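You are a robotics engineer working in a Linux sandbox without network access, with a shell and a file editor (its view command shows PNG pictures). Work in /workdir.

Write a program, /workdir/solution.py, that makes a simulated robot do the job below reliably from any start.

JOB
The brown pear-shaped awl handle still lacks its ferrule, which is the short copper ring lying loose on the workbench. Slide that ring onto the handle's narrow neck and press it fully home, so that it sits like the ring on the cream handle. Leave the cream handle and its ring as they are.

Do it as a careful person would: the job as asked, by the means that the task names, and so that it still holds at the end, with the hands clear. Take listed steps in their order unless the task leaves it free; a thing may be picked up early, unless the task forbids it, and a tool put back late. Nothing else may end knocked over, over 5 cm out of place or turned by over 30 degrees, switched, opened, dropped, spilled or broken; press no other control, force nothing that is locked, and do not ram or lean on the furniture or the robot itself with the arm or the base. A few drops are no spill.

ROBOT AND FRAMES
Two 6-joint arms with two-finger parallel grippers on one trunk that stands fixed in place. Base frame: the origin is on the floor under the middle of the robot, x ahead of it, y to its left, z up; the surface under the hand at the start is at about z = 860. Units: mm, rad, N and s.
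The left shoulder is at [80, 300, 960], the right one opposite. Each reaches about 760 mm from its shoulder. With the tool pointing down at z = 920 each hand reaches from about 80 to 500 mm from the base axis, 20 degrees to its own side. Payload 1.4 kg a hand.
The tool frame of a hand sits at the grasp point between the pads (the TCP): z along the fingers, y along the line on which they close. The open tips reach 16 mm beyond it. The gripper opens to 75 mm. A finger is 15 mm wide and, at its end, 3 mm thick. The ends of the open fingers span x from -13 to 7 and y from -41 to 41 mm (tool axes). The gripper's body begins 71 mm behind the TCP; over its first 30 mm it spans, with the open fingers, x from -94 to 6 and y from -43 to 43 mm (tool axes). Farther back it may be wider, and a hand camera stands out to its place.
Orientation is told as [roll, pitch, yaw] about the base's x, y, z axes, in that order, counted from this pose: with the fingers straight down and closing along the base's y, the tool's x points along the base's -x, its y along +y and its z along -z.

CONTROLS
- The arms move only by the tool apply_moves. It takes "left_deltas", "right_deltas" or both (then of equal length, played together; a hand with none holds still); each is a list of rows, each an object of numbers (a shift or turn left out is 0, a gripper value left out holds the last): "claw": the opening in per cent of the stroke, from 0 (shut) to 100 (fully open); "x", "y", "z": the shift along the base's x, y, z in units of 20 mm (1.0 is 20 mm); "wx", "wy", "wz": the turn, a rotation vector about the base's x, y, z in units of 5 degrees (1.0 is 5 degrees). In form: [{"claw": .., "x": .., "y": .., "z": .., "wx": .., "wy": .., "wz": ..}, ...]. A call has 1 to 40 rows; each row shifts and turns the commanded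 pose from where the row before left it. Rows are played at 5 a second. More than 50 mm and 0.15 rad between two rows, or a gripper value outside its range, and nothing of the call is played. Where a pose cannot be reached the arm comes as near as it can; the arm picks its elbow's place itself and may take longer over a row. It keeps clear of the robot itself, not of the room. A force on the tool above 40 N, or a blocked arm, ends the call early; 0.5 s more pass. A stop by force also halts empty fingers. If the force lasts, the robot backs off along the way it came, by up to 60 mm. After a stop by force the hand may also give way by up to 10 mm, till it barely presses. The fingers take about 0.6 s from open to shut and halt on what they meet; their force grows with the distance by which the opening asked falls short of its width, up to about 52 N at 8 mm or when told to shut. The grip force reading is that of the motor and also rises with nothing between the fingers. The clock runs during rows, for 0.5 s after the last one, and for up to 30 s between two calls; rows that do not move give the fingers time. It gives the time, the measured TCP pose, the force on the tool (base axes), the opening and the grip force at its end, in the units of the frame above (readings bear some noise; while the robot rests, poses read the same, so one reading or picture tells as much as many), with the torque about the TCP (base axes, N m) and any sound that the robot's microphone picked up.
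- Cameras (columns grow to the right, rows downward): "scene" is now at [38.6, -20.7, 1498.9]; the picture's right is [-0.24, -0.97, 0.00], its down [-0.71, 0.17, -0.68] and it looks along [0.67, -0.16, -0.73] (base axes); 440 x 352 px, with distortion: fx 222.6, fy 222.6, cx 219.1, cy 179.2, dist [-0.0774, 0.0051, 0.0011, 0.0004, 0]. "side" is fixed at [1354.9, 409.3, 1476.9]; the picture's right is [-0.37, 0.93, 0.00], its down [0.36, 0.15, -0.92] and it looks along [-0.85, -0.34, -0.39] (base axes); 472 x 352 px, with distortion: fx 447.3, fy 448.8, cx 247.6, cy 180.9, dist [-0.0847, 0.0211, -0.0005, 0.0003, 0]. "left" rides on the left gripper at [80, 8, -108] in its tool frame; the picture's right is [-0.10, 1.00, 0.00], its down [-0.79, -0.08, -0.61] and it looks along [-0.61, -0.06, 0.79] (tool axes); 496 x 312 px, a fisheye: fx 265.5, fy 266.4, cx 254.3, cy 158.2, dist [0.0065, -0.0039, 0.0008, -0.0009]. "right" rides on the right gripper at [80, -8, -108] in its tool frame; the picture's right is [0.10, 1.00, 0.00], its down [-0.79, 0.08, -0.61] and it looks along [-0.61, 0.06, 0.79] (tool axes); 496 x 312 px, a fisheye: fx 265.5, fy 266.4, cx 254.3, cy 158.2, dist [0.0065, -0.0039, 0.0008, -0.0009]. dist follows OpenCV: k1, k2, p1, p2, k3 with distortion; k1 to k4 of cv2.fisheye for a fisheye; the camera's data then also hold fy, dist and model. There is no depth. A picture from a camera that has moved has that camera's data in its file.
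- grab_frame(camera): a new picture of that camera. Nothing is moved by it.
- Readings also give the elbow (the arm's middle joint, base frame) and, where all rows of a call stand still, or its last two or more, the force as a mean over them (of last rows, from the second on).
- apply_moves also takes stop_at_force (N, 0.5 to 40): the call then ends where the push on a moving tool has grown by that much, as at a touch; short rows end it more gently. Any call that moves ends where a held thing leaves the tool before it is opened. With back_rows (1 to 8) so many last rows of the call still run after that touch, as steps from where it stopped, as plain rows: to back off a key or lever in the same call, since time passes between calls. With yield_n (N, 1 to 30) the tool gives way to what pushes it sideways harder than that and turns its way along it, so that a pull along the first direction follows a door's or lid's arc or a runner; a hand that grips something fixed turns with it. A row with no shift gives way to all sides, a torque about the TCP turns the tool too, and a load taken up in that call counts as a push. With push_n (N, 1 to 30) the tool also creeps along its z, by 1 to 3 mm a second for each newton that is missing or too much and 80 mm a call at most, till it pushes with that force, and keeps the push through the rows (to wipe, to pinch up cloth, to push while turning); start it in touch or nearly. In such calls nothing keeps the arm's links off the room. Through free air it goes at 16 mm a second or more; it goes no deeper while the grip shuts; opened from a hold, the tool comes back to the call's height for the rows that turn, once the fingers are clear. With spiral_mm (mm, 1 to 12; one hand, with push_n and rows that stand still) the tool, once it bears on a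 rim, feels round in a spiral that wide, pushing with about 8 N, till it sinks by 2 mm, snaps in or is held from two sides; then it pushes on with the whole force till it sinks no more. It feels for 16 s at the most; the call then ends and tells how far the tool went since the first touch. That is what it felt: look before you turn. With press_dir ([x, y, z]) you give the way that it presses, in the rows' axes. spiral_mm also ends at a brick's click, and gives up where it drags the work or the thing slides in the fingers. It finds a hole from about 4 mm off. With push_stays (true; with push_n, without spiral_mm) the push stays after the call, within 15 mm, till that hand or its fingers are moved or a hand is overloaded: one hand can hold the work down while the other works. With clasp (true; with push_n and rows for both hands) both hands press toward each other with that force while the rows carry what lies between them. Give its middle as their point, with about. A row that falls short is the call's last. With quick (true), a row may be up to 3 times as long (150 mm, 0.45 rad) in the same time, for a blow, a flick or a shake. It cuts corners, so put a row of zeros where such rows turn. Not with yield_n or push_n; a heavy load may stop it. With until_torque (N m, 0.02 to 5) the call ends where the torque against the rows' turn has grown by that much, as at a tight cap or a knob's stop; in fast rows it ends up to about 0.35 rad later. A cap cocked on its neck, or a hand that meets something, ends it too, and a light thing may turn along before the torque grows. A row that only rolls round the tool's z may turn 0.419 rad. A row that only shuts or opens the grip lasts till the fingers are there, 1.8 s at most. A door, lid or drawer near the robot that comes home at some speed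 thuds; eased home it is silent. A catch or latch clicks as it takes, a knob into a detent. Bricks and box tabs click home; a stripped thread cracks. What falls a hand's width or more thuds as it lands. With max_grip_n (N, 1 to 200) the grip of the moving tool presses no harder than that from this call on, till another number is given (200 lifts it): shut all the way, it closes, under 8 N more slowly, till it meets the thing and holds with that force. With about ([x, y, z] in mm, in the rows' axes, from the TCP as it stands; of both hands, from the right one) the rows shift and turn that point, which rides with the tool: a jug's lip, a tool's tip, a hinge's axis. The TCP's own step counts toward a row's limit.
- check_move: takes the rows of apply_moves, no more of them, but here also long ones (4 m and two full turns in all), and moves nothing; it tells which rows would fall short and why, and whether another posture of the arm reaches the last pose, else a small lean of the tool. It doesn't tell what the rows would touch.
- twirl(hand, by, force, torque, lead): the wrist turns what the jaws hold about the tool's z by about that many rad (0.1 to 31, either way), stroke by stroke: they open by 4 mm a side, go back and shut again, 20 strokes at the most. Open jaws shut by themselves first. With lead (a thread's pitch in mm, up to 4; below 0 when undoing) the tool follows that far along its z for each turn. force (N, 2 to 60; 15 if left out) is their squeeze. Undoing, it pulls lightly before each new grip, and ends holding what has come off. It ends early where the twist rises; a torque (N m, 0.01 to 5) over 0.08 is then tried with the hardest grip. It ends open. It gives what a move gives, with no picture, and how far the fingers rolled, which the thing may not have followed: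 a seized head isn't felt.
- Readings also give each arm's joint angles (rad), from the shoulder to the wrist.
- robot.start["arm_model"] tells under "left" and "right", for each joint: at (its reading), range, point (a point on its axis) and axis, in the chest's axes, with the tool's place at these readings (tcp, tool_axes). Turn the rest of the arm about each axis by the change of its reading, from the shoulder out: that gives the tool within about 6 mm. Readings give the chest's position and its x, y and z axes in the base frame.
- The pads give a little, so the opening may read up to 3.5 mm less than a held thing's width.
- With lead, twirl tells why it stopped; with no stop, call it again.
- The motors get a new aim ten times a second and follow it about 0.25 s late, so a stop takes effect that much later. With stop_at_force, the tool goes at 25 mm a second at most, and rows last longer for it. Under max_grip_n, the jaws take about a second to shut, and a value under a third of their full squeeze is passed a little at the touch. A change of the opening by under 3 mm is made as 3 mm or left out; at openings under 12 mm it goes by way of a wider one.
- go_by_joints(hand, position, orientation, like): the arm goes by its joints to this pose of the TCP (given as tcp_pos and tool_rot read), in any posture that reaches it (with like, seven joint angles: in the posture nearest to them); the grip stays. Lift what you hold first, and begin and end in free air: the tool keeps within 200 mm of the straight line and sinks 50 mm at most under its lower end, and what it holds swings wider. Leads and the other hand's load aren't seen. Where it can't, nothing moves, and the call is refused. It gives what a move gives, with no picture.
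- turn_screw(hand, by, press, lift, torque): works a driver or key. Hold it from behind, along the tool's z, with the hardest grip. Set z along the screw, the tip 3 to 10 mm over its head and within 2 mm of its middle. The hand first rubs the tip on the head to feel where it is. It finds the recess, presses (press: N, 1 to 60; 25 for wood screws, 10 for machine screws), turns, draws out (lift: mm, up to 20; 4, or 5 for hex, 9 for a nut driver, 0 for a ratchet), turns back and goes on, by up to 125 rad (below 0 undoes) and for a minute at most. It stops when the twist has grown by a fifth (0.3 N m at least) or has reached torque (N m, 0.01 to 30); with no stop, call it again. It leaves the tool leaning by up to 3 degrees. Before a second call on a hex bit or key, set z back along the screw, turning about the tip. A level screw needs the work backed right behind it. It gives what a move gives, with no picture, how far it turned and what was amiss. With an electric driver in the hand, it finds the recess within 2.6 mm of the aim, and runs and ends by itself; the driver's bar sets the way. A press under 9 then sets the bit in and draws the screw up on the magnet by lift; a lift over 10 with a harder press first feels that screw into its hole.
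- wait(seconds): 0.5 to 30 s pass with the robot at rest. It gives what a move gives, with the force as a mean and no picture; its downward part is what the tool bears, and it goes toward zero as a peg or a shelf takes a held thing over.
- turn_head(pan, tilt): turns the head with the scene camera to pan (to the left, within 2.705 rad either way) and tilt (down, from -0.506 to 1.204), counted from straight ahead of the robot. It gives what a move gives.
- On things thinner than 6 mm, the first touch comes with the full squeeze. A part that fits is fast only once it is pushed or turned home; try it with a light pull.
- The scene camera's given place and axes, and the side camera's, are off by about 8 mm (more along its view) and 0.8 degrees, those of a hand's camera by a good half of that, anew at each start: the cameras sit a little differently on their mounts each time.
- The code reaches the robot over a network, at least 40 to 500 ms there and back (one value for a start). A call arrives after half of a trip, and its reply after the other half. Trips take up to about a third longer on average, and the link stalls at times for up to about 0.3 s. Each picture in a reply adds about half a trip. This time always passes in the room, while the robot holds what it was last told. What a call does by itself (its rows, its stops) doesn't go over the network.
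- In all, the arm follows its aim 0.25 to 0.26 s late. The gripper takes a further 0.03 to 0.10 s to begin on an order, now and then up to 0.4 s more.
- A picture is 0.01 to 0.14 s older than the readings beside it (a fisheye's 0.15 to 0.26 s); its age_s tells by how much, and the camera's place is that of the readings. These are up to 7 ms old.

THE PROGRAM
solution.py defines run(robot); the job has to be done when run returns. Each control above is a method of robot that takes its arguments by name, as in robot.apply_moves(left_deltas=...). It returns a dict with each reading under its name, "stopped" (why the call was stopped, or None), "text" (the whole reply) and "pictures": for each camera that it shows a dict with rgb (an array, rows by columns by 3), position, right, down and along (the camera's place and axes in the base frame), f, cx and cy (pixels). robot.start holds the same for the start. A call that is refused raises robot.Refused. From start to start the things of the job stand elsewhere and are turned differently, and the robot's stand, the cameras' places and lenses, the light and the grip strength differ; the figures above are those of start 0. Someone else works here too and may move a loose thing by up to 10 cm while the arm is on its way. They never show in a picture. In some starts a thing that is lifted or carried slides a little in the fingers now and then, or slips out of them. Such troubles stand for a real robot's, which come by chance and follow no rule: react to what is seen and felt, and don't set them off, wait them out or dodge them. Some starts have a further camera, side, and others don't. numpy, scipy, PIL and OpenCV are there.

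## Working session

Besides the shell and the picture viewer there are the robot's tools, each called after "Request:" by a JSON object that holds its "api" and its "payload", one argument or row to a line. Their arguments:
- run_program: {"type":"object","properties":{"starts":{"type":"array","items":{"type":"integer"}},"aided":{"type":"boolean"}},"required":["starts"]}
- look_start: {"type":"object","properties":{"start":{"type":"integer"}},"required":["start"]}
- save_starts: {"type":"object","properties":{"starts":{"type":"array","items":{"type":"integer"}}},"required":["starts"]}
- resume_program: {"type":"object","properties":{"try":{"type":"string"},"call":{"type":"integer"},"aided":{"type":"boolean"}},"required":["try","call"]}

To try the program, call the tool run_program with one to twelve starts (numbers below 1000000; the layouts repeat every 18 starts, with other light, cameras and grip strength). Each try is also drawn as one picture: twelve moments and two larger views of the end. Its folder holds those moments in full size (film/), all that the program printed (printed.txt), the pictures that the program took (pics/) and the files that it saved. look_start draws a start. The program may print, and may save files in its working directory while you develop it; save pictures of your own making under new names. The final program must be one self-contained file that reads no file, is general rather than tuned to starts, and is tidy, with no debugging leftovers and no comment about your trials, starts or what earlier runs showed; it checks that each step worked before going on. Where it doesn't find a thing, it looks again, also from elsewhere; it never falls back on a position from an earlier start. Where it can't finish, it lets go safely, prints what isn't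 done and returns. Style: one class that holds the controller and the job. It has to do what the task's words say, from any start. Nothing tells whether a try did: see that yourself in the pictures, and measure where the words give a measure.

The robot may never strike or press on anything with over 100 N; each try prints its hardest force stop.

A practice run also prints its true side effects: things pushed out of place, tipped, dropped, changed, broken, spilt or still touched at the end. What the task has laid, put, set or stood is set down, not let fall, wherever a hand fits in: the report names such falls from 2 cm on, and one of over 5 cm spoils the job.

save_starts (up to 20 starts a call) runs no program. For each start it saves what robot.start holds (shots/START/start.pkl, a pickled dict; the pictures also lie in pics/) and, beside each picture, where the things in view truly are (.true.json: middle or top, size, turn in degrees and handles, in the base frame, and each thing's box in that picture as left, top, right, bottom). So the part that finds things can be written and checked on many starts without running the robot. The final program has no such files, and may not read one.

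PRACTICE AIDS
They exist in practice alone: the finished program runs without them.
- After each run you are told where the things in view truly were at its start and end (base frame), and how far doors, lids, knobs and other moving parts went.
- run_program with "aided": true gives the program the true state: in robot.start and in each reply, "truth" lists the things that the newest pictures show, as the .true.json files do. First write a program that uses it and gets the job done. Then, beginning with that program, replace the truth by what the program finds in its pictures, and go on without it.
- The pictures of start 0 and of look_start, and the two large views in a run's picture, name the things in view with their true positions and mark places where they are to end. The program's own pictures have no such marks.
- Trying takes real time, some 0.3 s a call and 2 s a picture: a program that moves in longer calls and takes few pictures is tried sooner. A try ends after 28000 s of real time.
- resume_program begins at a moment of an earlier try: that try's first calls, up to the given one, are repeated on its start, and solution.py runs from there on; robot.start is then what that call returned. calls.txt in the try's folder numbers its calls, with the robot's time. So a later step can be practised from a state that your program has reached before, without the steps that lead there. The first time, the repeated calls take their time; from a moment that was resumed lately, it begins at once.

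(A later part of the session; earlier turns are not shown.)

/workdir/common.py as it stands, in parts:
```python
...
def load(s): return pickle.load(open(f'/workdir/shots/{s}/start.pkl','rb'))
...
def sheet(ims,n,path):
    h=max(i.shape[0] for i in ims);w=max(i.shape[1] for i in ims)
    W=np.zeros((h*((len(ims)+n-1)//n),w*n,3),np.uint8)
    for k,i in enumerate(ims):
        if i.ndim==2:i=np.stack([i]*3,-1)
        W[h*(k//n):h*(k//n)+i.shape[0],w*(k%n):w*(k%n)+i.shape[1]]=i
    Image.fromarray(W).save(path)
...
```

```bash
cd /workdir && cat part_job.py
```

```text
# ---------------------------------------------------------------- the robot

HANDS = ("right", "left")
JOINTS = [0, 1, 3, 4, 5, 6]
STIFFNESS = np.array([80e3, 80e3, 80e3, 10e3, 10e3, 10e3])  # of the joints, N mm / rad
SLACK = np.array([4.5, 13, 9, 7, 5.5, 5]) / 1000            # lead that overcomes their friction, rad
FLEX = 0.07                                                 # give of the links beside that of the joints
FINGERS_DOWN = np.diag([-1.0, 1.0, -1.0])
TIP = np.array([5.0, 0.0, 15.5])                            # lowest corner of a tilted finger, tool axes
FINGER = [(16, -5, 1.5), (4, -13.5, 4.1), (-11, -24, 6.7),  # sections of a finger: z, least x, thickness
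          (-26, -34, 12.8), (-41, -45, 19.2), (-62, -60, 29)]
STROKE = 75.0

LEAN = 12
HOVER = np.array([-3.5, 0, 5])
PRESS_STEPS = (2, 5, 9, 13, 17, 20, 23, 25, 27)


class FerruleJob:
    """Drives the two soft arms by their cameras and fits the ferrule."""

    def __init__(self, robot):
        self.robot = robot
        self.reading = robot.start
        chest, chest_axes = np.array(robot.start["chest position"]), np.array(robot.start["chest axes"])
        self.arm = {}
        for hand in HANDS:
            model = robot.start["arm_model"][hand]
            self.arm[hand] = {
                "at": np.array(model["at"])[JOINTS],
                "range": np.array(model["range"])[JOINTS],
                "axes": unit(np.array(model["axis"])[JOINTS] @ chest_axes),
                "points": np.array(model["point"])[JOINTS] @ chest_axes + chest,
                "tcp": np.array(model["tcp"]) @ chest_axes + chest,
                "tool": Rot.from_matrix((np.array(model["tool_axes"]) @ chest_axes).T).as_matrix()}
        self.aim = {hand: self.angles(hand) for hand in HANDS}  # the command, as joint angles
        self.doubt = {hand: 1.0 for hand in HANDS}              # its variance, beside that of one move
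        self.mount = {hand: np.zeros(3) for hand in HANDS}
        self.plumb = {hand: UP for hand in HANDS}               # the vertical as read, in bearings
        self.neck = NECK_R
        self.held = None

    # ------------------------------------------------------------ kinematics

    def forward(self, hand, angles):
        """Tool position, rotation and Jacobian at the joint angles."""
        arm = self.arm[hand]
        rotation, shift, axes, points = np.eye(3), np.zeros(3), [], []
        for axis, point, angle in zip(arm["axes"], arm["points"], angles - arm["at"]):
            axes.append(rotation @ axis)
            points.append(rotation @ point + shift)
            joint = turn(axis * angle)
            shift, rotation = shift + rotation @ (point - joint @ point), rotation @ joint
        position = rotation @ arm["tcp"] + shift
        return position, rotation @ arm["tool"], np.hstack([np.cross(axes, position - points), axes]).T

    def inverse(self, hand, position, rotation, angles):
        """The joint angles nearest to a tool pose, and by how much they miss it."""
        weight = np.array([1, 1, 1, 200, 200, 200])
        for _ in range(40):
            at, turned, jacobian = self.forward(hand, angles)
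            miss = np.r_[position - at, turn_between(turned, rotation)] * weight
            if np.linalg.norm(miss) < 1e-3:
                break
            jacobian = jacobian * weight[:, None]
            step = np.linalg.solve(jacobian.T @ jacobian + 50 * np.eye(6), jacobian.T @ miss)
            angles = np.clip(angles + step / max(1, np.abs(step).max() / 0.3), *self.arm[hand]["range"].T)
        return angles, np.linalg.norm(miss)

    def pose(self, hand):
        rotation = Rot.from_euler("xyz", self.reading[hand + "_tool_rot"]).as_matrix()
        return np.array(self.reading[hand + "_tcp_pos"]), rotation @ FINGERS_DOWN

    def angles(self, hand):
        return self.inverse(hand, *self.pose(hand), np.array(self.reading[hand + "_joint angles"])[JOINTS])[0]

    def opening(self, hand):
        return self.reading[hand + "_grip_width"]

    def radius(self, hand, place):
        return np.linalg.norm((place - self.arm[hand]["points"][0])[:2])

    def bearings(self, hand, place, up=UP):
        """The ways out from the shoulder, to the left and up at a place."""
        left = unit(np.cross(up, (place - self.arm[hand]["points"][0]) * [1, 1, 0]))
        return np.array([np.cross(left, up), left, up])

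    def posture(self, hand, place, tilt, up=UP):
        """The tool's rotation with the fingers tilted outward from straight down by so many degrees."""
        return self.bearings(hand, place, up).T @ turn([0, -np.radians(tilt), 0]) @ FINGERS_DOWN

    def least_tilt(self, hand, place, tilts, up=UP, spare=20):
        """The first of the tilts with which the hand reaches a place with some to spare, or None."""
        beyond = place + spare * self.bearings(hand, place)[0]
        for tilt in tilts:
            if self.inverse(hand, beyond, self.posture(hand, place, tilt, up), self.arm[hand]["at"])[1] < 0.5:
                return tilt
        return None

    # ------------------------------------------------------------ motion

    def play(self, hand, aims, opening=None):
        """Lead the commanded pose through joint aims. Tells whether that ran to its end."""
        poses = [self.forward(hand, q)[:2] for q in (self.aim[hand], *aims)]
        rows = []
        for (start, before), (end, after) in zip(poses, poses[1:]):
            step = np.r_[(end - start) / 20, np.degrees(turn_between(before, after)) / 5]
            parts = int(max(np.linalg.norm(step[:3]) / 2.4, np.linalg.norm(step[3:]) / 1.6)) + 1
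            rows += [dict(zip(("x", "y", "z", "wx", "wy", "wz"), (step / parts).tolist()))] * parts
        rows.append({"x": 0})
        if opening is not None:
            rows[0] = dict(rows[0], claw=100 * opening / STROKE)
        for first in range(0, len(rows), 40):
            self.reading = self.robot.apply_moves(**{hand + "_deltas": rows[first:first + 40]})
            if self.reading["stopped"]:
                self.aim[hand], self.doubt[hand] = self.angles(hand), 10.0
                return False
        self.aim[hand] = aims[-1]
        return True

    def grip(self, hand, opening):
        self.reading = self.robot.apply_moves(**{hand + "_deltas": [{"claw": 100 * opening / STROKE}, {"x": 0}]})

    def load(self, hand, angles, up=UP):
        """The lead of the joints that makes the tool press down with one newton."""
        return -up @ self.forward(hand, angles)[2][:3] / STIFFNESS

    def move(self, hand, position, rotation=None, opening=None, push=0.0, touching=False, pace=30):
        """Go straight to a pose, each joint led by its slack, pressing down with push on the way."""
        start, before = self.pose(hand)
        swing = np.zeros(3) if rotation is None else turn_between(before, rotation)
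        count = int(max(np.linalg.norm(position - start), 300 * np.linalg.norm(swing)) / pace) + 2
        shares = np.linspace(0, 1, count + 1)
        shares -= 0.1 * np.sin(2 * np.pi * shares)
        path = [self.angles(hand)]
        for share in shares[1:]:
            path.append(self.inverse(hand, start + share * (position - start), turn(share * swing) @ before, path[-1])[0])
        ways = np.diff(path, axis=0) / np.diff(shares)[:, None]
        ways = np.vstack([ways, ways[-1]])
        aims = [q + SLACK * np.tanh(way / 0.002) + push * self.load(hand, q) for q, way in zip(path, ways)]
        if not self.play(hand, aims, opening):
            return False
        self.doubt[hand] += 0.01 + np.linalg.norm(position - start) / 600
        if not touching:
            now = self.angles(hand)
            moved = (np.abs(ways[-1]) > 0.004) & (np.abs(now - path[0]) > 0.002)
            self.doubt[hand] /= 1 + self.doubt[hand]
            self.aim[hand] = self.aim[hand] - self.doubt[hand] * moved * (path[-1] - now)
        return True

    def shift(self, hand, step, **options):
        return self.move(hand, self.pose(hand)[0] + step, **options)

    def back_off(self, hand, distance):
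        """Draw the fingers back along themselves."""
        self.shift(hand, -distance * self.pose(hand)[1][:, 2])

    def go_to_lookout(self, hand, swing=0.0, height=1080):
        """Hold the open hand high over the near edge of the bench, looking across its middle."""
        azimuth = (0.4 + swing) * (1 if hand == "right" else -1)
        place = self.arm[hand]["points"][0] + 400 * np.array([np.cos(azimuth), np.sin(azimuth), 0])
        place[2] = height
        rise = BENCH_Z + TOP_Z + 50 - self.pose(hand)[0][2]
        if rise > 0:
            self.shift(hand, rise * UP - 0.4 * rise * self.bearings(hand, self.pose(hand)[0])[0])
        self.move(hand, place, self.posture(hand, place, 24), opening=STROKE, pace=40)

    # ------------------------------------------------------------ seeing

    def look(self, hand):
        """A picture from the hand's camera, with its border and the gripper masked."""
        pic = dict(self.robot.grab_frame(camera=hand)["pictures"][hand])
        position, rotation = self.pose(hand)
        pic["position"] = np.array(pic["position"]) + rotation @ self.mount[hand]
        pic["image"] = pic["rgb"].astype(np.float32)
        pic["mask"] = np.ones(pic["image"].shape[:2], np.float32)
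        pic["mask"][4:int(project(pic, position + rotation @ [-47, 0, -44])[1]), 4:-4] = 0
        for side in (1, -1):
            for sections in zip(FINGER, FINGER[1:]):
                corners = [[x, side * (self.opening(hand) / 2 + y), z] for z, back, thickness in sections
                           for x, y in ((back, 0), (6.8, 0), (6.8, thickness))]
                cover(pic, position + corners @ rotation.T)
        return pic

    def calibrate(self, hand):
        self.mount[hand] += mount_shift(self.look(hand), *self.pose(hand), self.opening(hand))

    def see_ring(self, pic, foot, up, degrees):
        """The pose of a ring that stands within some degrees of where it is expected, or None."""
        top = foot + RING_H * up
        distance = np.linalg.norm(top - pic["position"])
        tops = cone(pic, top, degrees, 1.0, (0.88, 1, 1.14))
        tops = tops[~hidden(pic, tops)]
        for place, score in peaks(tops, ring_score(pic, tops), 1, 10):
            place = pic["position"] + 0.92 * distance * unit(place - pic["position"])  # it shrinks onto the outline
            foot, axis = fit_ring(pic, place - RING_H * up, up, rounds=5)[:2]
            foot, axis, quality, _ = fit_ring(pic, foot + RING_H / 2 * (axis - up), up)
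            self.note("ring", foot, axis, quality, score)
            if quality > 0.8 and score > 0.2 and abs(np.linalg.norm(foot - pic["position"]) / distance - 1) < 0.25:
                return foot, axis
        return None

    def see_handle(self, pic, foot, up, degrees, doubt=4.0):
        """The pose of the handle if it stands within some degrees of where it is expected, or None."""
        guesses = [foot]
        if degrees > 2:
            feet = cone(pic, foot + 40 * up, degrees, 2.0, (0.87, 1, 1.15)) - 40 * up
            guesses += [place for place, _ in peaks(feet, handle_score(pic, feet, up), 3, 12)]
        foot, axis, quality = max((fit_handle(pic, guess, up, self.neck, doubt) for guess in guesses), key=lambda f: f[2])
        self.note("handle", foot, axis, quality)
        return (foot, axis) if quality > 0.14 else None

    def note(self, *things):
        pass

    # ------------------------------------------------------------ picking up and setting down

    def approach(self, hand, see, foot, grasp, opening, tolerance):
        """Close in on a part along the fingers, measuring it at each step. Gives its pose, or None
        if it is lost from sight. grasp(foot, up) is the hand's pose at the part."""
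        up, back, degrees = UP, 130.0, 10.0
        for k in range(14):
            goal, rotation = grasp(foot, up)
            if not self.move(hand, goal - back * rotation[:, 2], rotation, opening):
                return None
            seen = see(self.look(hand), foot, up, degrees)
            if seen is None:
                return None
            foot, up = seen[0], unit(min(k, 2) * up + seen[1])
            position, rotation = self.pose(hand)
            miss = grasp(foot, up)[0] - position
            self.note("miss", self.bearings(hand, foot, up) @ miss)
            if np.linalg.norm(self.bearings(hand, foot, up) @ miss / tolerance) < 1 + 0.04 * k:
                return foot, up
            astray, ahead = np.hypot(*(miss @ rotation)[:2]), miss @ rotation[:, 2]
            back = max(ahead, 45) if astray > 8 + 0.2 * ahead else 0.0 if ahead < 22 else 0.36 * ahead
            degrees = 5.0 if ahead > 60 else 3.0
        return None

    def take_ring(self, hand, foot):
        """Grip the ring by its upper part, so that its lower end stays free. Gives where it stood."""
        def grasp(foot, up):
            tilt = self.least_tilt(hand, foot + 20 * up, range(30, 46), up, 10) or 46
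            rotation = self.posture(hand, foot, tilt, up)
            return foot + [-2.5, 0, 5] @ self.bearings(hand, foot, up) - rotation @ TIP, rotation

        found = self.approach(hand, self.see_ring, foot, grasp, 38.0, [2.5, 2.5, 1.6])
        if found is None:
            return None
        foot, up = found
        position, rotation = self.pose(hand)
        self.held = (foot - position) @ rotation * [1, 0, 1], unit(up @ rotation * [1, 0, 1])
        self.plumb[hand] = self.bearings(hand, foot) @ up
        self.grip(hand, 0)
        self.shift(hand, 20 * up, pace=10)
        return foot if self.holds_ring(hand) else None

    def holds_ring(self, hand):
        return abs(self.opening(hand) - 2 * RING_R + 0.7) < 2.0

    def ring_in_hand(self, hand):
        position, rotation = self.pose(hand)
        return position + rotation @ self.held[0], rotation @ self.held[1]

    def carry_handle(self, hand, foot, goal):
        """Take the handle by its waist and stand it at the goal. Gives where it stood and stands."""
        farthest = max(foot, goal, key=lambda place: self.radius(hand, place)) * [1, 1, 0] + (BENCH_Z + TOP_Z) * UP
        tilt = self.least_tilt(hand, farthest, range(48, 68, 2), spare=30) or 68

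        def grasp(foot, up):
            out = self.bearings(hand, foot)[0]
            return foot + WAIST_Z * up, self.posture(hand, foot, tilt, unit(up - (up @ out) * out))

        found = self.approach(hand, self.see_handle, foot, grasp, STROKE, [4, 2, 2.5])
        if found is None:
            return None
        foot, up = found
        self.grip(hand, 0)
        self.note("gripped", self.opening(hand))
        start, rotation = self.pose(hand)
        rotation = self.bearings(hand, goal).T @ self.bearings(hand, foot) @ rotation
        position = np.r_[goal[:2], start[2]]
        self.shift(hand, 20 * UP, pace=8)
        self.move(hand, position + 20 * UP, rotation, pace=15)
        for _ in range(8):
            height = self.pose(hand)[0][2]
            self.move(hand, np.r_[position[:2], height - 9], rotation, touching=True, pace=5)
            self.note("lowered", self.pose(hand)[0][2] - height)
            if height - self.pose(hand)[0][2] < 3.5:
                break
        stands = self.pose(hand)[0] - WAIST_Z * UP
        self.shift(hand, 1.0 * UP, touching=True)
        self.grip(hand, STROKE)
        self.back_off(hand, 100)
        return start - WAIST_Z * UP, stands

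    # ------------------------------------------------------------ fitting the ring

    def watch_both(self, hand, foot, up, degrees=0.0, doubt=0.5):
        """Measure the held ring and the handle behind it. Gives the handle's pose, or None."""
        pic = self.look(hand)
        position, rotation = self.pose(hand)
        ring, axis, quality, _ = fit_ring(pic, *self.ring_in_hand(hand), doubt=0.05)
        self.note("held", (ring - position) @ rotation, axis @ rotation, quality)
        if quality > 0.7:
            change = (ring - position) @ rotation - self.held[0]
            share = 0.4 if np.linalg.norm(change) < 2.5 or quality < 0.85 else 1.0
            self.held = (self.held[0] + change * [share, 0.2, share],
                         unit(self.held[1] + share * (axis @ rotation * [1, 0, 1] - self.held[1])))
        ring, axis = self.ring_in_hand(hand)
        angle = np.arange(12)[:, None] * np.pi / 6
        across, along = axes_seen(pic, ring, axis)[2:]
        circle = ring + (RING_R + 0.3) * (np.cos(angle) * across + np.sin(angle) * along)
        cover(pic, np.vstack([circle, circle + RING_H * axis]))
        return self.see_handle(pic, foot, up, degrees, doubt)

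    def nudge(self, hand, way, distances):
        """Lead the joints a way with just enough to start them, and on by each of some distances."""
        angles = self.angles(hand)
        rate = np.linalg.solve(self.forward(hand, angles)[2], np.r_[way, 0, 0, 0])
        for distance in distances:
            self.play(hand, [angles + SLACK * np.tanh(rate / 0.0005) + distance * rate])
            yield self.pose(hand)[0]

    def slide_on(self, hand, foot):
        """Hook the leaning ring's low edge on the neck, then right it so that it drops on.
        Gives the handle's pose once the ring is on the neck, or None."""
        up = self.plumb[hand] @ self.bearings(hand, foot)
        ways = self.bearings(hand, foot, up)
        top = foot + TOP_Z * up

        def bring(place, lean, **options):
            tilt = np.degrees(np.arctan2(-self.held[1][0], -self.held[1][2])) + lean
            rotation = self.posture(hand, top, tilt, up)
            self.move(hand, place - rotation @ self.held[0], rotation, **options)

        def measure(degrees=0.0, doubt=0.5):
            """The ring's offset from the neck's end, and where that end is."""
            seen = self.watch_both(hand, top - TOP_Z * up, up, degrees, doubt) if self.holds_ring(hand) else None
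            if seen is None:
                raise LookupError
            end = seen[0] + TOP_Z * seen[1]
            return ways @ (self.ring_in_hand(hand)[0] - end), end

        try:
            bring(top + [-70, 0, 45] @ ways, 0)
            top = measure(12.0)[1]
            ways = self.bearings(hand, top, up)
            bring(top + [-14, 0, 16] @ ways, 0)
            top = upright = measure(4.0)[1]
            bring(top + [-10, 0, 12] @ ways, LEAN, pace=15)
            top = measure(3.0)[1]
            righting = upright - top
            self.note("righting", ways @ righting)
            for attempt in range(12):
                for k in range(5):
                    bring(top + HOVER @ ways, LEAN, pace=10)
                    offset, top = measure()
                    self.note("at", offset)
                    if np.all(np.abs(offset - HOVER) < [2, 1.6 + 0.2 * k, 3.5]):
                        break
                bring(top + [HOVER[0], offset[1], -2.2] @ ways, LEAN, touching=True, pace=4)
                self.note("down", ways @ (self.ring_in_hand(hand)[0] - top))
                bring(top + [3, offset[1], -1.2] @ ways, LEAN, touching=True, pace=3)
                start = self.pose(hand)[0]
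                self.note("dragged", ways @ (self.ring_in_hand(hand)[0] - top), self.spy(hand))
                if (self.ring_in_hand(hand)[0] - top) @ up < 1.0:
                    for position in self.nudge(hand, up, np.arange(-1.6, 4, 0.45)):
                        if (position - start) @ up > 0.25:
                            break
                self.note("eased", ways @ (self.ring_in_hand(hand)[0] - top), self.spy(hand))
                angles = self.angles(hand)
                load = self.load(hand, angles, up)
                self.play(hand, [angles + SLACK * np.tanh(load / 0.001) + k * load for k in (0.5, 1.0, 1.5)])
                self.note("pushed", ways @ (self.ring_in_hand(hand)[0] - top), self.spy(hand))
                bring(top + righting - 4 * up, -2, push=1.5, touching=True, pace=10)
                offset, end = measure(3.0, 2.0)
                self.note("righted", offset)
                if offset[2] < -5 and not self.repeat(hand, attempt, offset):
                    return end - TOP_Z * up, up
                self.shift(hand, (8 - offset[2]) * up, touching=True, pace=8)
                bring(top + [-8, 0, 9] @ ways, LEAN, pace=15)
                top = measure(3.0)[1]
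        except LookupError:
            pass
        return None

    def spy(self, hand):
        return ""

    def repeat(self, hand, attempt, offset):
        return False

    def recess(self, hand, foot, up):
        """How far the neck's end lies below the rim of the ring on the handle."""
        pic = self.look(hand)
        ring = self.see_ring(pic, foot + (SHOULDER_Z + 1) * up, up, 3.0)
        if ring is None:
            return None
        ring, axis, quality, depth = fit_ring(pic, ring[0], up, 0.8)
        self.note("recess", ring, quality, depth)
        return depth

    def press_home(self, hand, foot, up, tilt):
        """Stand the fingertips on the ring's rim and press straight down."""
        self.neck = RING_R
        rotation = self.posture(hand, foot, tilt, up)
        top = foot + (TOP_Z + 1.5) * up
        self.move(hand, top + 30 * up - rotation @ TIP, rotation)
        self.grip(hand, 11.3)
        for height in (16, 9, 4, 4, 4, 4):
            self.move(hand, top + height * up - rotation @ TIP, rotation)
            seen = self.see_handle(self.look(hand), foot, up, 3.0, 0.5)
            if seen is None:
                return None
            top = seen[0] + (TOP_Z + 1.5) * seen[1]
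            foot = top - (TOP_Z + 1.5) * up
            position, turned = self.pose(hand)
            miss = self.bearings(hand, foot, up) @ (position + turned @ TIP - top)
            self.note("over", miss)
            if miss[2] < 7 and abs(miss[0]) < 2.5 and abs(miss[1]) < 0.8:
                break
        self.shift(hand, [-miss[0], 0, -miss[2] - 1.5] @ self.bearings(hand, foot, up), touching=True, pace=4)
        start, rotation = self.pose(hand)
        angles = self.angles(hand)
        jacobian, load = self.forward(hand, angles)[2], self.load(hand, angles, up)
        aim, force = angles + SLACK * np.tanh(load / 0.001), 0
        for step in PRESS_STEPS + PRESS_STEPS[-3::-2] + (0,):
            drift = (start + FLEX * force * jacobian[:3] @ load - self.pose(hand)[0]) * [1, 1, 0]
            drift *= max(0, 1 - 2.0 / (np.linalg.norm(drift) + 1e-6))
            change = (1 + FLEX) * (step - force) * load + 0.7 * np.linalg.solve(jacobian, np.r_[drift, 0, 0, 0])
            if not self.play(hand, [aim + change * k / 3 for k in (1, 2, 3)]):
                break
            aim, force = aim + change, step
            self.note("press", force, self.bearings(hand, foot, up) @ (self.pose(hand)[0] - start), self.bearings(hand, foot, up) @ self.reading[hand + "_wrist_force"], (self.aim[hand] - self.angles(hand)) * 100)
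        self.move(hand, start + 15 * up, rotation, pace=8)
        return foot, up
```

```bash
cd /workdir && cat part_dev.py && cat exp20.py && cat exp22.py && cat t_glob2.py && cat common.py
```

```text
import pickle, traceback
np.set_printoptions(suppress=True, precision=1, linewidth=220)


class Dev(FerruleJob):
    REPEAT = 0
    SPY = False

    def __init__(self, robot):
        super().__init__(robot)
        self.out, self.D, self.T, self.tag, self.n = open("log.txt", "w"), [], {}, "", 0
        self.upd(robot.start)
        grab, moves = robot.grab_frame, robot.apply_moves

        class Proxy:
            start, Refused = robot.start, robot.Refused

            def grab_frame(_, **k):
                r = grab(**k); self.n += 1; self.upd(r); return r

            def apply_moves(_, **k):
                r = moves(**k); self.n += 1
                odd = [l for l in r["text"].split("\n") if "sound" in l or "heard" in l]
                if r["stopped"] or odd: self.log("STOP", r["stopped"], odd)
                return r
        self.robot = Proxy()

    def upd(self, r):
        for t in r.get("truth", []):
            if t["name"] == "walnut awl handle": self.T.update(handle=np.array(t["centre"]), htilt=t["tilt"])
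            if t["name"] == "copper ferrule" and t["centre"][0] < 790: self.T.update(ring=np.array(t["centre"]), rtilt=t["tilt"])

    def log(self, *a):
        print(self.n, *[round(float(x), 2) if isinstance(x, (float, np.floating)) else x for x in a], file=self.out, flush=True)

    def note(self, what, *a):
        T = self.T
        if what in ("ring", "handle"):
            if T: a = (a[0], np.degrees(a[1][:2]), *a[2:], "true", T[what], T[what[0] + "tilt"])
            if self.D: self.D[-1].setdefault("fits", []).append((what, *a[:3]))
        if what == "held": a = (a[0], np.degrees(np.arctan2(-a[1][0], -a[1][2])), a[2])
        if what in ("at", "dragged", "eased", "pushed", "righted", "over", "recess", "press") and T: a = (*a, "true", self.bearings("right", T["handle"]) @ (T["ring"] - T["handle"] - [0, 0, 47]), T["handle"], T["htilt"], T["rtilt"])
        self.log(what, *a)

    def look(self, hand):
        pic = super().look(hand)
        keep = {k: v for k, v in pic.items() if k not in ("image", "mask")}
        self.D.append(dict(tag=self.tag + str(self.n), cam=hand, pic=keep, mask=pic["mask"] > .5, T=dict(self.T), pose=self.pose(hand), width=self.opening(hand), n=self.n))
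        return pic

    def move(self, hand, position, rotation=None, *a, **k):
        p0 = self.pose(hand)[0]
        ok = super().move(hand, position, rotation, *a, **k)
        B = self.bearings(hand, p0)
        self.log("   mv", hand, B @ (position - p0), "err", B @ (self.pose(hand)[0] - position), "" if rotation is None else np.degrees(B @ turn_between(rotation, self.pose(hand)[1])))
        return ok

    def spy(self, hand):
        if self.SPY: self.look(hand)
        return ""

    def repeat(self, hand, attempt, offset):
        return attempt < self.REPEAT

    def guarded(self, job):
        try:
            job(self)
        except Exception:
            self.log(traceback.format_exc()); print(traceback.format_exc()[-400:])
        pickle.dump(self.D, open("data.pkl", "wb"))

def job(s):
    s.tag = "survey"
    for h in HANDS:
        s.go_to_lookout(h); s.calibrate(h); s.log("mount", s.mount[h]); s.look(h)
    for h in HANDS:
        s.go_to_lookout(h, -.35); s.look(h)
    ring, handle = s.T["ring"] - 7 * UP, s.T["handle"] - 40 * UP
    s.tag = "ring"
    spot = s.take_ring("right", ring)
    if spot is None: print("no ring"); return
    home = None
    s.shift("right", 95 * UP - 90 * s.bearings("right", ring)[0])
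    if s.radius("right", handle) > 565:
        park = np.array([400., -330, 980]); s.move("right", park, s.posture("right", park, 30))
        goal = spot - max(0, s.radius("right", spot) - 520) * s.bearings("right", spot)[0]
        s.tag = "carry"
        r = s.carry_handle("left", handle, goal)
        if r is None: print("no handle"); return
        home, handle = r
        s.go_to_lookout("left", -.35)
    s.tag = "slide"
    seen = s.slide_on("right", handle)
    if seen is None: print("not on"); return
    s.tag = "press"
    s.grip("right", 32); s.shift("right", 38 * seen[1], pace=10)
    s.recess("right", *seen)
    seen = s.press_home("right", *seen, s.least_tilt("right", seen[0] + 110 * UP, range(22, 50, 2)))
    if seen is None: print("no press"); return
    s.recess("right", *seen)
    s.go_to_lookout("right", -.35)
    if home is not None:
        s.tag = "return"
        r = s.carry_handle("left", seen[0] * [1, 1, 0] + BENCH_Z * UP, home)
        s.go_to_lookout("left", -.35)


def run(robot):
    s = Dev(robot); s.REPEAT = 4; s.SPY = True; s.guarded(job)
def job(s):
    h = "right"
    s.go_to_lookout(h); s.grip(h, 11.3)
    for r, tilt, dz in ((560, 30, 0), (510, 40, 0), (560, 40, 0), (560, 35, 0)):
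        az = .40 - (r - 470) / 900
        place = s.arm[h]["points"][0] * [1, 1, 0] + [r * np.cos(az), r * np.sin(az), 905]
        s.move(h, place, s.posture(h, place, tilt))
        for k in range(8):
            z = s.pose(h)[0][2]
            s.move(h, np.r_[place[:2], z - 8], touching=True, pace=5)
            if z - s.pose(h)[0][2] < 3: break
        start, rotation = s.pose(h)
        angles = s.angles(h)
        jacobian, load = s.forward(h, angles)[2], s.load(h, angles)
        aim, force = angles + SLACK * np.tanh(load / 0.001), 0
        s.log("---", r, tilt, angles)
        for step in ((3, 6, 8) + tuple(range(10, 36, 2)) if not dz else (5, 10, 15, 32)):
            drift = (start + FLEX * force * jacobian[:3] @ load - s.pose(h)[0]) * [1, 1, 0]
            drift *= max(0, 1 - 2.0 / (np.linalg.norm(drift) + 1e-6))
            change = (1 + FLEX) * (step - force) * load + 0.7 * np.linalg.solve(jacobian, np.r_[drift, 0, 0, 0])
            n = 3 if step - force < 6 else 6
            ok = s.play(h, [aim + change * k / n for k in range(1, n + 1)])
            aim, force = aim + change, step
            B = s.bearings(h, place)
            if step > 8: s.log(force, B @ (s.pose(h)[0] - start), B @ s.reading[h + "_wrist_force"], (aim - s.angles(h)) * 100, B @ (s.forward(h, aim)[0] - s.pose(h)[0]), np.degrees(np.linalg.norm(turn_between(s.forward(h, aim)[1], s.pose(h)[1]))))
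            if not ok:
                s.log(s.reading["stopped"]); break
        s.move(h, start + 40 * UP, rotation)


def run(robot):
    s = Dev(robot); s.guarded(job)
from t_hfit import *
import time
for f in sorted(glob.glob(sys.argv[1])):
    D=pickle.load(open(f,'rb'))
    for d in [x for x in D if x['tag'].startswith('survey')][1:]:
        if d['n'] in(3,7): continue
        p=prep(d);t=time.time();T=d['T']['handle']-40*UP;C=level(p,900,2.5)-40*UP;C=C[~hidden(p,C+30*UP)];o=[]
        for c,sc in peaks(C,handle_score(p,C,UP),5,40):
            a,b,q=fit_handle(p,c,UP,NECK_R,2.);col=sample(p['image'],project(p,a+np.linspace(15,45,5)[:,None]*b)).mean(0)
            o.append((q,'%s s%.3f q%.2f sat%.2f'%(np.round(a-T).astype(int),sc,q,1-col[2]/col[0])))
        print(f[9:-9],d['cam'][0],'H',*[x[1] for x in sorted(o)[::-1][:3]],sep=' | ')
        T=d['T']['ring']+7*UP;C=level(p,874,.7);C=C[~hidden(p,C)];o=[]
        for c,sc in peaks(C,ring_score(p,C),3,30):
            a,b,q,_=fit_ring(p,c-14*UP,UP,rounds=5);o.append('%s s%.2f q%.2f'%(np.round(a+14*b-T).astype(int),sc,q))
        print('        R',*o,round(time.time()-t,1),sep=' | ')
import json,glob,pickle,sys
import numpy as np, cv2
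from PIL import Image, ImageDraw
def load(s): return pickle.load(open(f'/workdir/shots/{s}/start.pkl','rb'))
def truth(s):
    th={}
    for f in glob.glob(f'/workdir/shots/{s}/pics/*.true.json'):
        for t in json.load(open(f))['things']:
            th.setdefault(t['name'],t)
    return th
def project(p,P):
    P=np.asarray(P,float)
    d=P-np.asarray(p['position'])
    x=d@np.asarray(p['right']);y=d@np.asarray(p['down']);z=d@np.asarray(p['along'])
    k=p['dist']
    if p['model']=='fisheye':
        r=np.hypot(x,y)+1e-12; t=np.arctan2(r,z); td=t*(1+k[0]*t**2+k[1]*t**4+k[2]*t**6+k[3]*t**8)
        u=x/r*td; v=y/r*td
    else:
        a=x/z;b=y/z;r2=a*a+b*b;g=1+k[0]*r2+k[1]*r2*r2+k[4]*r2**3
        u=a*g+2*k[2]*a*b+k[3]*(r2+2*a*a); v=b*g+k[2]*(r2+2*b*b)+2*k[3]*a*b
    return np.stack([p['cx']+p['f']*u,p['cy']+p['fy']*v],-1)
def crop(img,c,h,z):
    M=np.array([[z,0,z*(h-c[0])],[0,z,z*(h-c[1])]],float)
    return cv2.warpAffine(img,M,(int(2*h*z),int(2*h*z)),flags=cv2.INTER_CUBIC)
def sheet(ims,n,path):
    h=max(i.shape[0] for i in ims);w=max(i.shape[1] for i in ims)
    W=np.zeros((h*((len(ims)+n-1)//n),w*n,3),np.uint8)
    for k,i in enumerate(ims):
        if i.ndim==2:i=np.stack([i]*3,-1)
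        W[h*(k//n):h*(k//n)+i.shape[0],w*(k%n):w*(k%n)+i.shape[1]]=i
    Image.fromarray(W).save(path)
def loadpic(path):
    p=json.load(open(path.replace('.png','.json')))
    for k in ('position','right','down','along','dist'): p[k]=np.array(p[k],float)
    p['rgb']=np.array(Image.open(path).convert('RGB'))
    return p
```

```bash
cd /workdir && cat t_hfit.py | head -30; ls runs; python3 - <<'E'
import pickle,glob
from common import *
ims=[]
for f in sorted(glob.glob('runs/*/data.pkl')):
    D=pickle.load(open(f,'rb'))
    S=[d for d in D if isinstance(d,dict) and str(d.get('tag','')).startswith('survey')]
    if S: print(f,[(d['tag'],d['cam'][0]) for d in S])
E
```

```text
import sys,pickle,glob
from part_vision import *
import part_vision as V
np.set_printoptions(suppress=True,precision=1,linewidth=200)
def prep(d):
    p=dict(d['pic']);p['image']=p['rgb'].astype(np.float32);p['mask']=d['mask'].astype(np.float32);return p
def fit2(pic, foot, axis, neck, reach=8, mode='rel', swell=.5, sig=4., last=.8):
    first_middle, first_axis, grown = foot + 40 * axis, axis, 0.
    for width, blur in ((reach, 1.5), (min(reach, 4), 1.0), (2, last), (1.5, last)):
        points, normals = handle_outline(pic, foot, axis, neck)
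        if len(points) < 20: return foot, axis, 0.0, 0
        colours = strips(pic, project(pic, points)+grown*normals, normals, width)
        level_=gaussian_filter1d(colours, 2 * blur + 4, 1) if mode=='rel' else colours.mean(1,keepdims=True)
        change = derivative(colours, blur) / (level_ + 10)
        edge = np.sqrt(change.mean(-1) ** 2 + 6 * np.sum(np.diff(change) ** 2, -1))
        strength = edge / (edge + 0.3)
        if width > 3:
            fall = np.maximum(-derivative(hue(colours), blur), 0); strength += 0.7 * fall / (fall + 0.1)
        middle = foot + 40 * axis
        hinges = np.array(axes_seen(pic, middle, axis)[2:])
        slope = slopes(pic, points, normals, [*np.eye(3), *(np.radians(np.cross(h, points - middle)) for h in hinges)])
        slope=np.c_[slope,np.ones(len(slope))]
        drift = np.r_[middle - first_middle, hinges @ np.degrees(np.cross(first_axis, axis)),grown]
        move = best_move(strength, slope, width, np.array([0.1, 0.1, 0.1, 0.25, 1/sig,1/swell]), drift)
        axis = turn(np.radians(move[3:5] @ hinges)) @ axis; foot = middle + move[:3] - 40 * axis; grown+=move[5]
    on, inside, outside = (on_strips(strength, slope @ move + d).mean() for d in (0, -2.5, 2.5))
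    return foot, axis, on - (inside + outside) / 2, grown
if __name__=='__main__':
  for f in sorted(glob.glob('runs/019_*/data.pkl')):
    D=pickle.load(open(f,'rb'));print(f,'ring ups',[x['fits'][0][2] for x in D if x['tag'].startswith('ring')][:5])
002_start0
003_start0
004_start0
005_start1
005_start13
005_start16
005_start22
005_start3
005_start5
005_start6
005_start9
006_start10
007_start10
008_start10
009_start7
010_start7
011_start7
012_start7
013_start24
013_start7
014_start7
015_start7
016_start7
017_start7
018_start7
019_start19
019_start21
019_start7
020_start21
020_start7
021_start19
021_start21
021_start7
022_start19
022_start7
023_start19
023_start21
023_start7
024_start18
025_start18
runs/005_start1/data.pkl [('survey', 'l'), ('survey', 'r')]
runs/005_start13/data.pkl [('survey', 'l'), ('survey', 'r')]
runs/005_start16/data.pkl [('survey', 'l'), ('survey', 'r')]
runs/005_start22/data.pkl [('survey', 'l'), ('survey', 'r')]
runs/005_start3/data.pkl [('survey', 'l'), ('survey', 'r')]
runs/005_start5/data.pkl [('survey', 'l'), ('survey', 'r')]
runs/005_start6/data.pkl [('survey', 'l'), ('survey', 'r')]
runs/005_start9/data.pkl [('survey', 'l'), ('survey', 'r')]
runs/006_start10/data.pkl [('survey', 'l'), ('survey', 'r')]
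runs/009_start7/data.pkl [('survey', 'l'), ('survey', 'r')]
runs/011_start7/data.pkl [('survey', 'l'), ('survey', 'r')]
runs/012_start7/data.pkl [('survey', 'l'), ('survey', 'r')]
runs/015_start7/data.pkl [('survey', 'r')]
runs/016_start7/data.pkl [('survey', 'r')]
runs/019_start19/data.pkl [('survey3', 'r'), ('survey4', 'r'), ('survey7', 'l'), ('survey8', 'l'), ('survey10', 'r'), ('survey12', 'l')]
runs/019_start21/data.pkl [('survey3', 'r'), ('survey4', 'r'), ('survey7', 'l'), ('survey8', 'l'), ('survey10', 'r'), ('survey12', 'l')]
runs/019_start7/data.pkl [('survey3', 'r'), ('survey4', 'r'), ('survey7', 'l'), ('survey8', 'l'), ('survey10', 'r'), ('survey12', 'l')]
runs/021_start19/data.pkl [('survey3', 'r'), ('survey4', 'r'), ('survey7', 'l'), ('survey8', 'l'), ('survey10', 'r'), ('survey12', 'l')]
runs/021_start21/data.pkl [('survey3', 'r'), ('survey4', 'r'), ('survey7', 'l'), ('survey8', 'l'), ('survey10', 'r'), ('survey12', 'l')]
runs/021_start7/data.pkl [('survey3', 'r'), ('survey4', 'r'), ('survey7', 'l'), ('survey8', 'l'), ('survey10', 'r'), ('survey12', 'l')]
runs/023_start19/data.pkl [('survey3', 'r'), ('survey4', 'r'), ('survey7', 'l'), ('survey8', 'l'), ('survey10', 'r'), ('survey12', 'l')]
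runs/023_start21/data.pkl [('survey3', 'r'), ('survey4', 'r'), ('survey7', 'l'), ('survey8', 'l'), ('survey10', 'r'), ('survey12', 'l')]
runs/023_start7/data.pkl [('survey3', 'r'), ('survey4', 'r'), ('survey7', 'l'), ('survey8', 'l'), ('survey10', 'r'), ('survey12', 'l')]
```

```bash
cd /workdir && python3 - <<'E'
import pickle,glob
from common import *
ims=[]
for f in ['005_start1','005_start13','005_start16','005_start22','005_start3','005_start5','005_start6','005_start9','023_start19']:
    D=pickle.load(open('runs/%s/data.pkl'%f,'rb'))
    S=[d for d in D if str(d.get('tag','')).startswith('survey') and d['cam']=='right']
    ims.append(S[0]['pic']['rgb'])
sheet(ims,3,'pics/surv.png')
E
```

```text
(no output)
```

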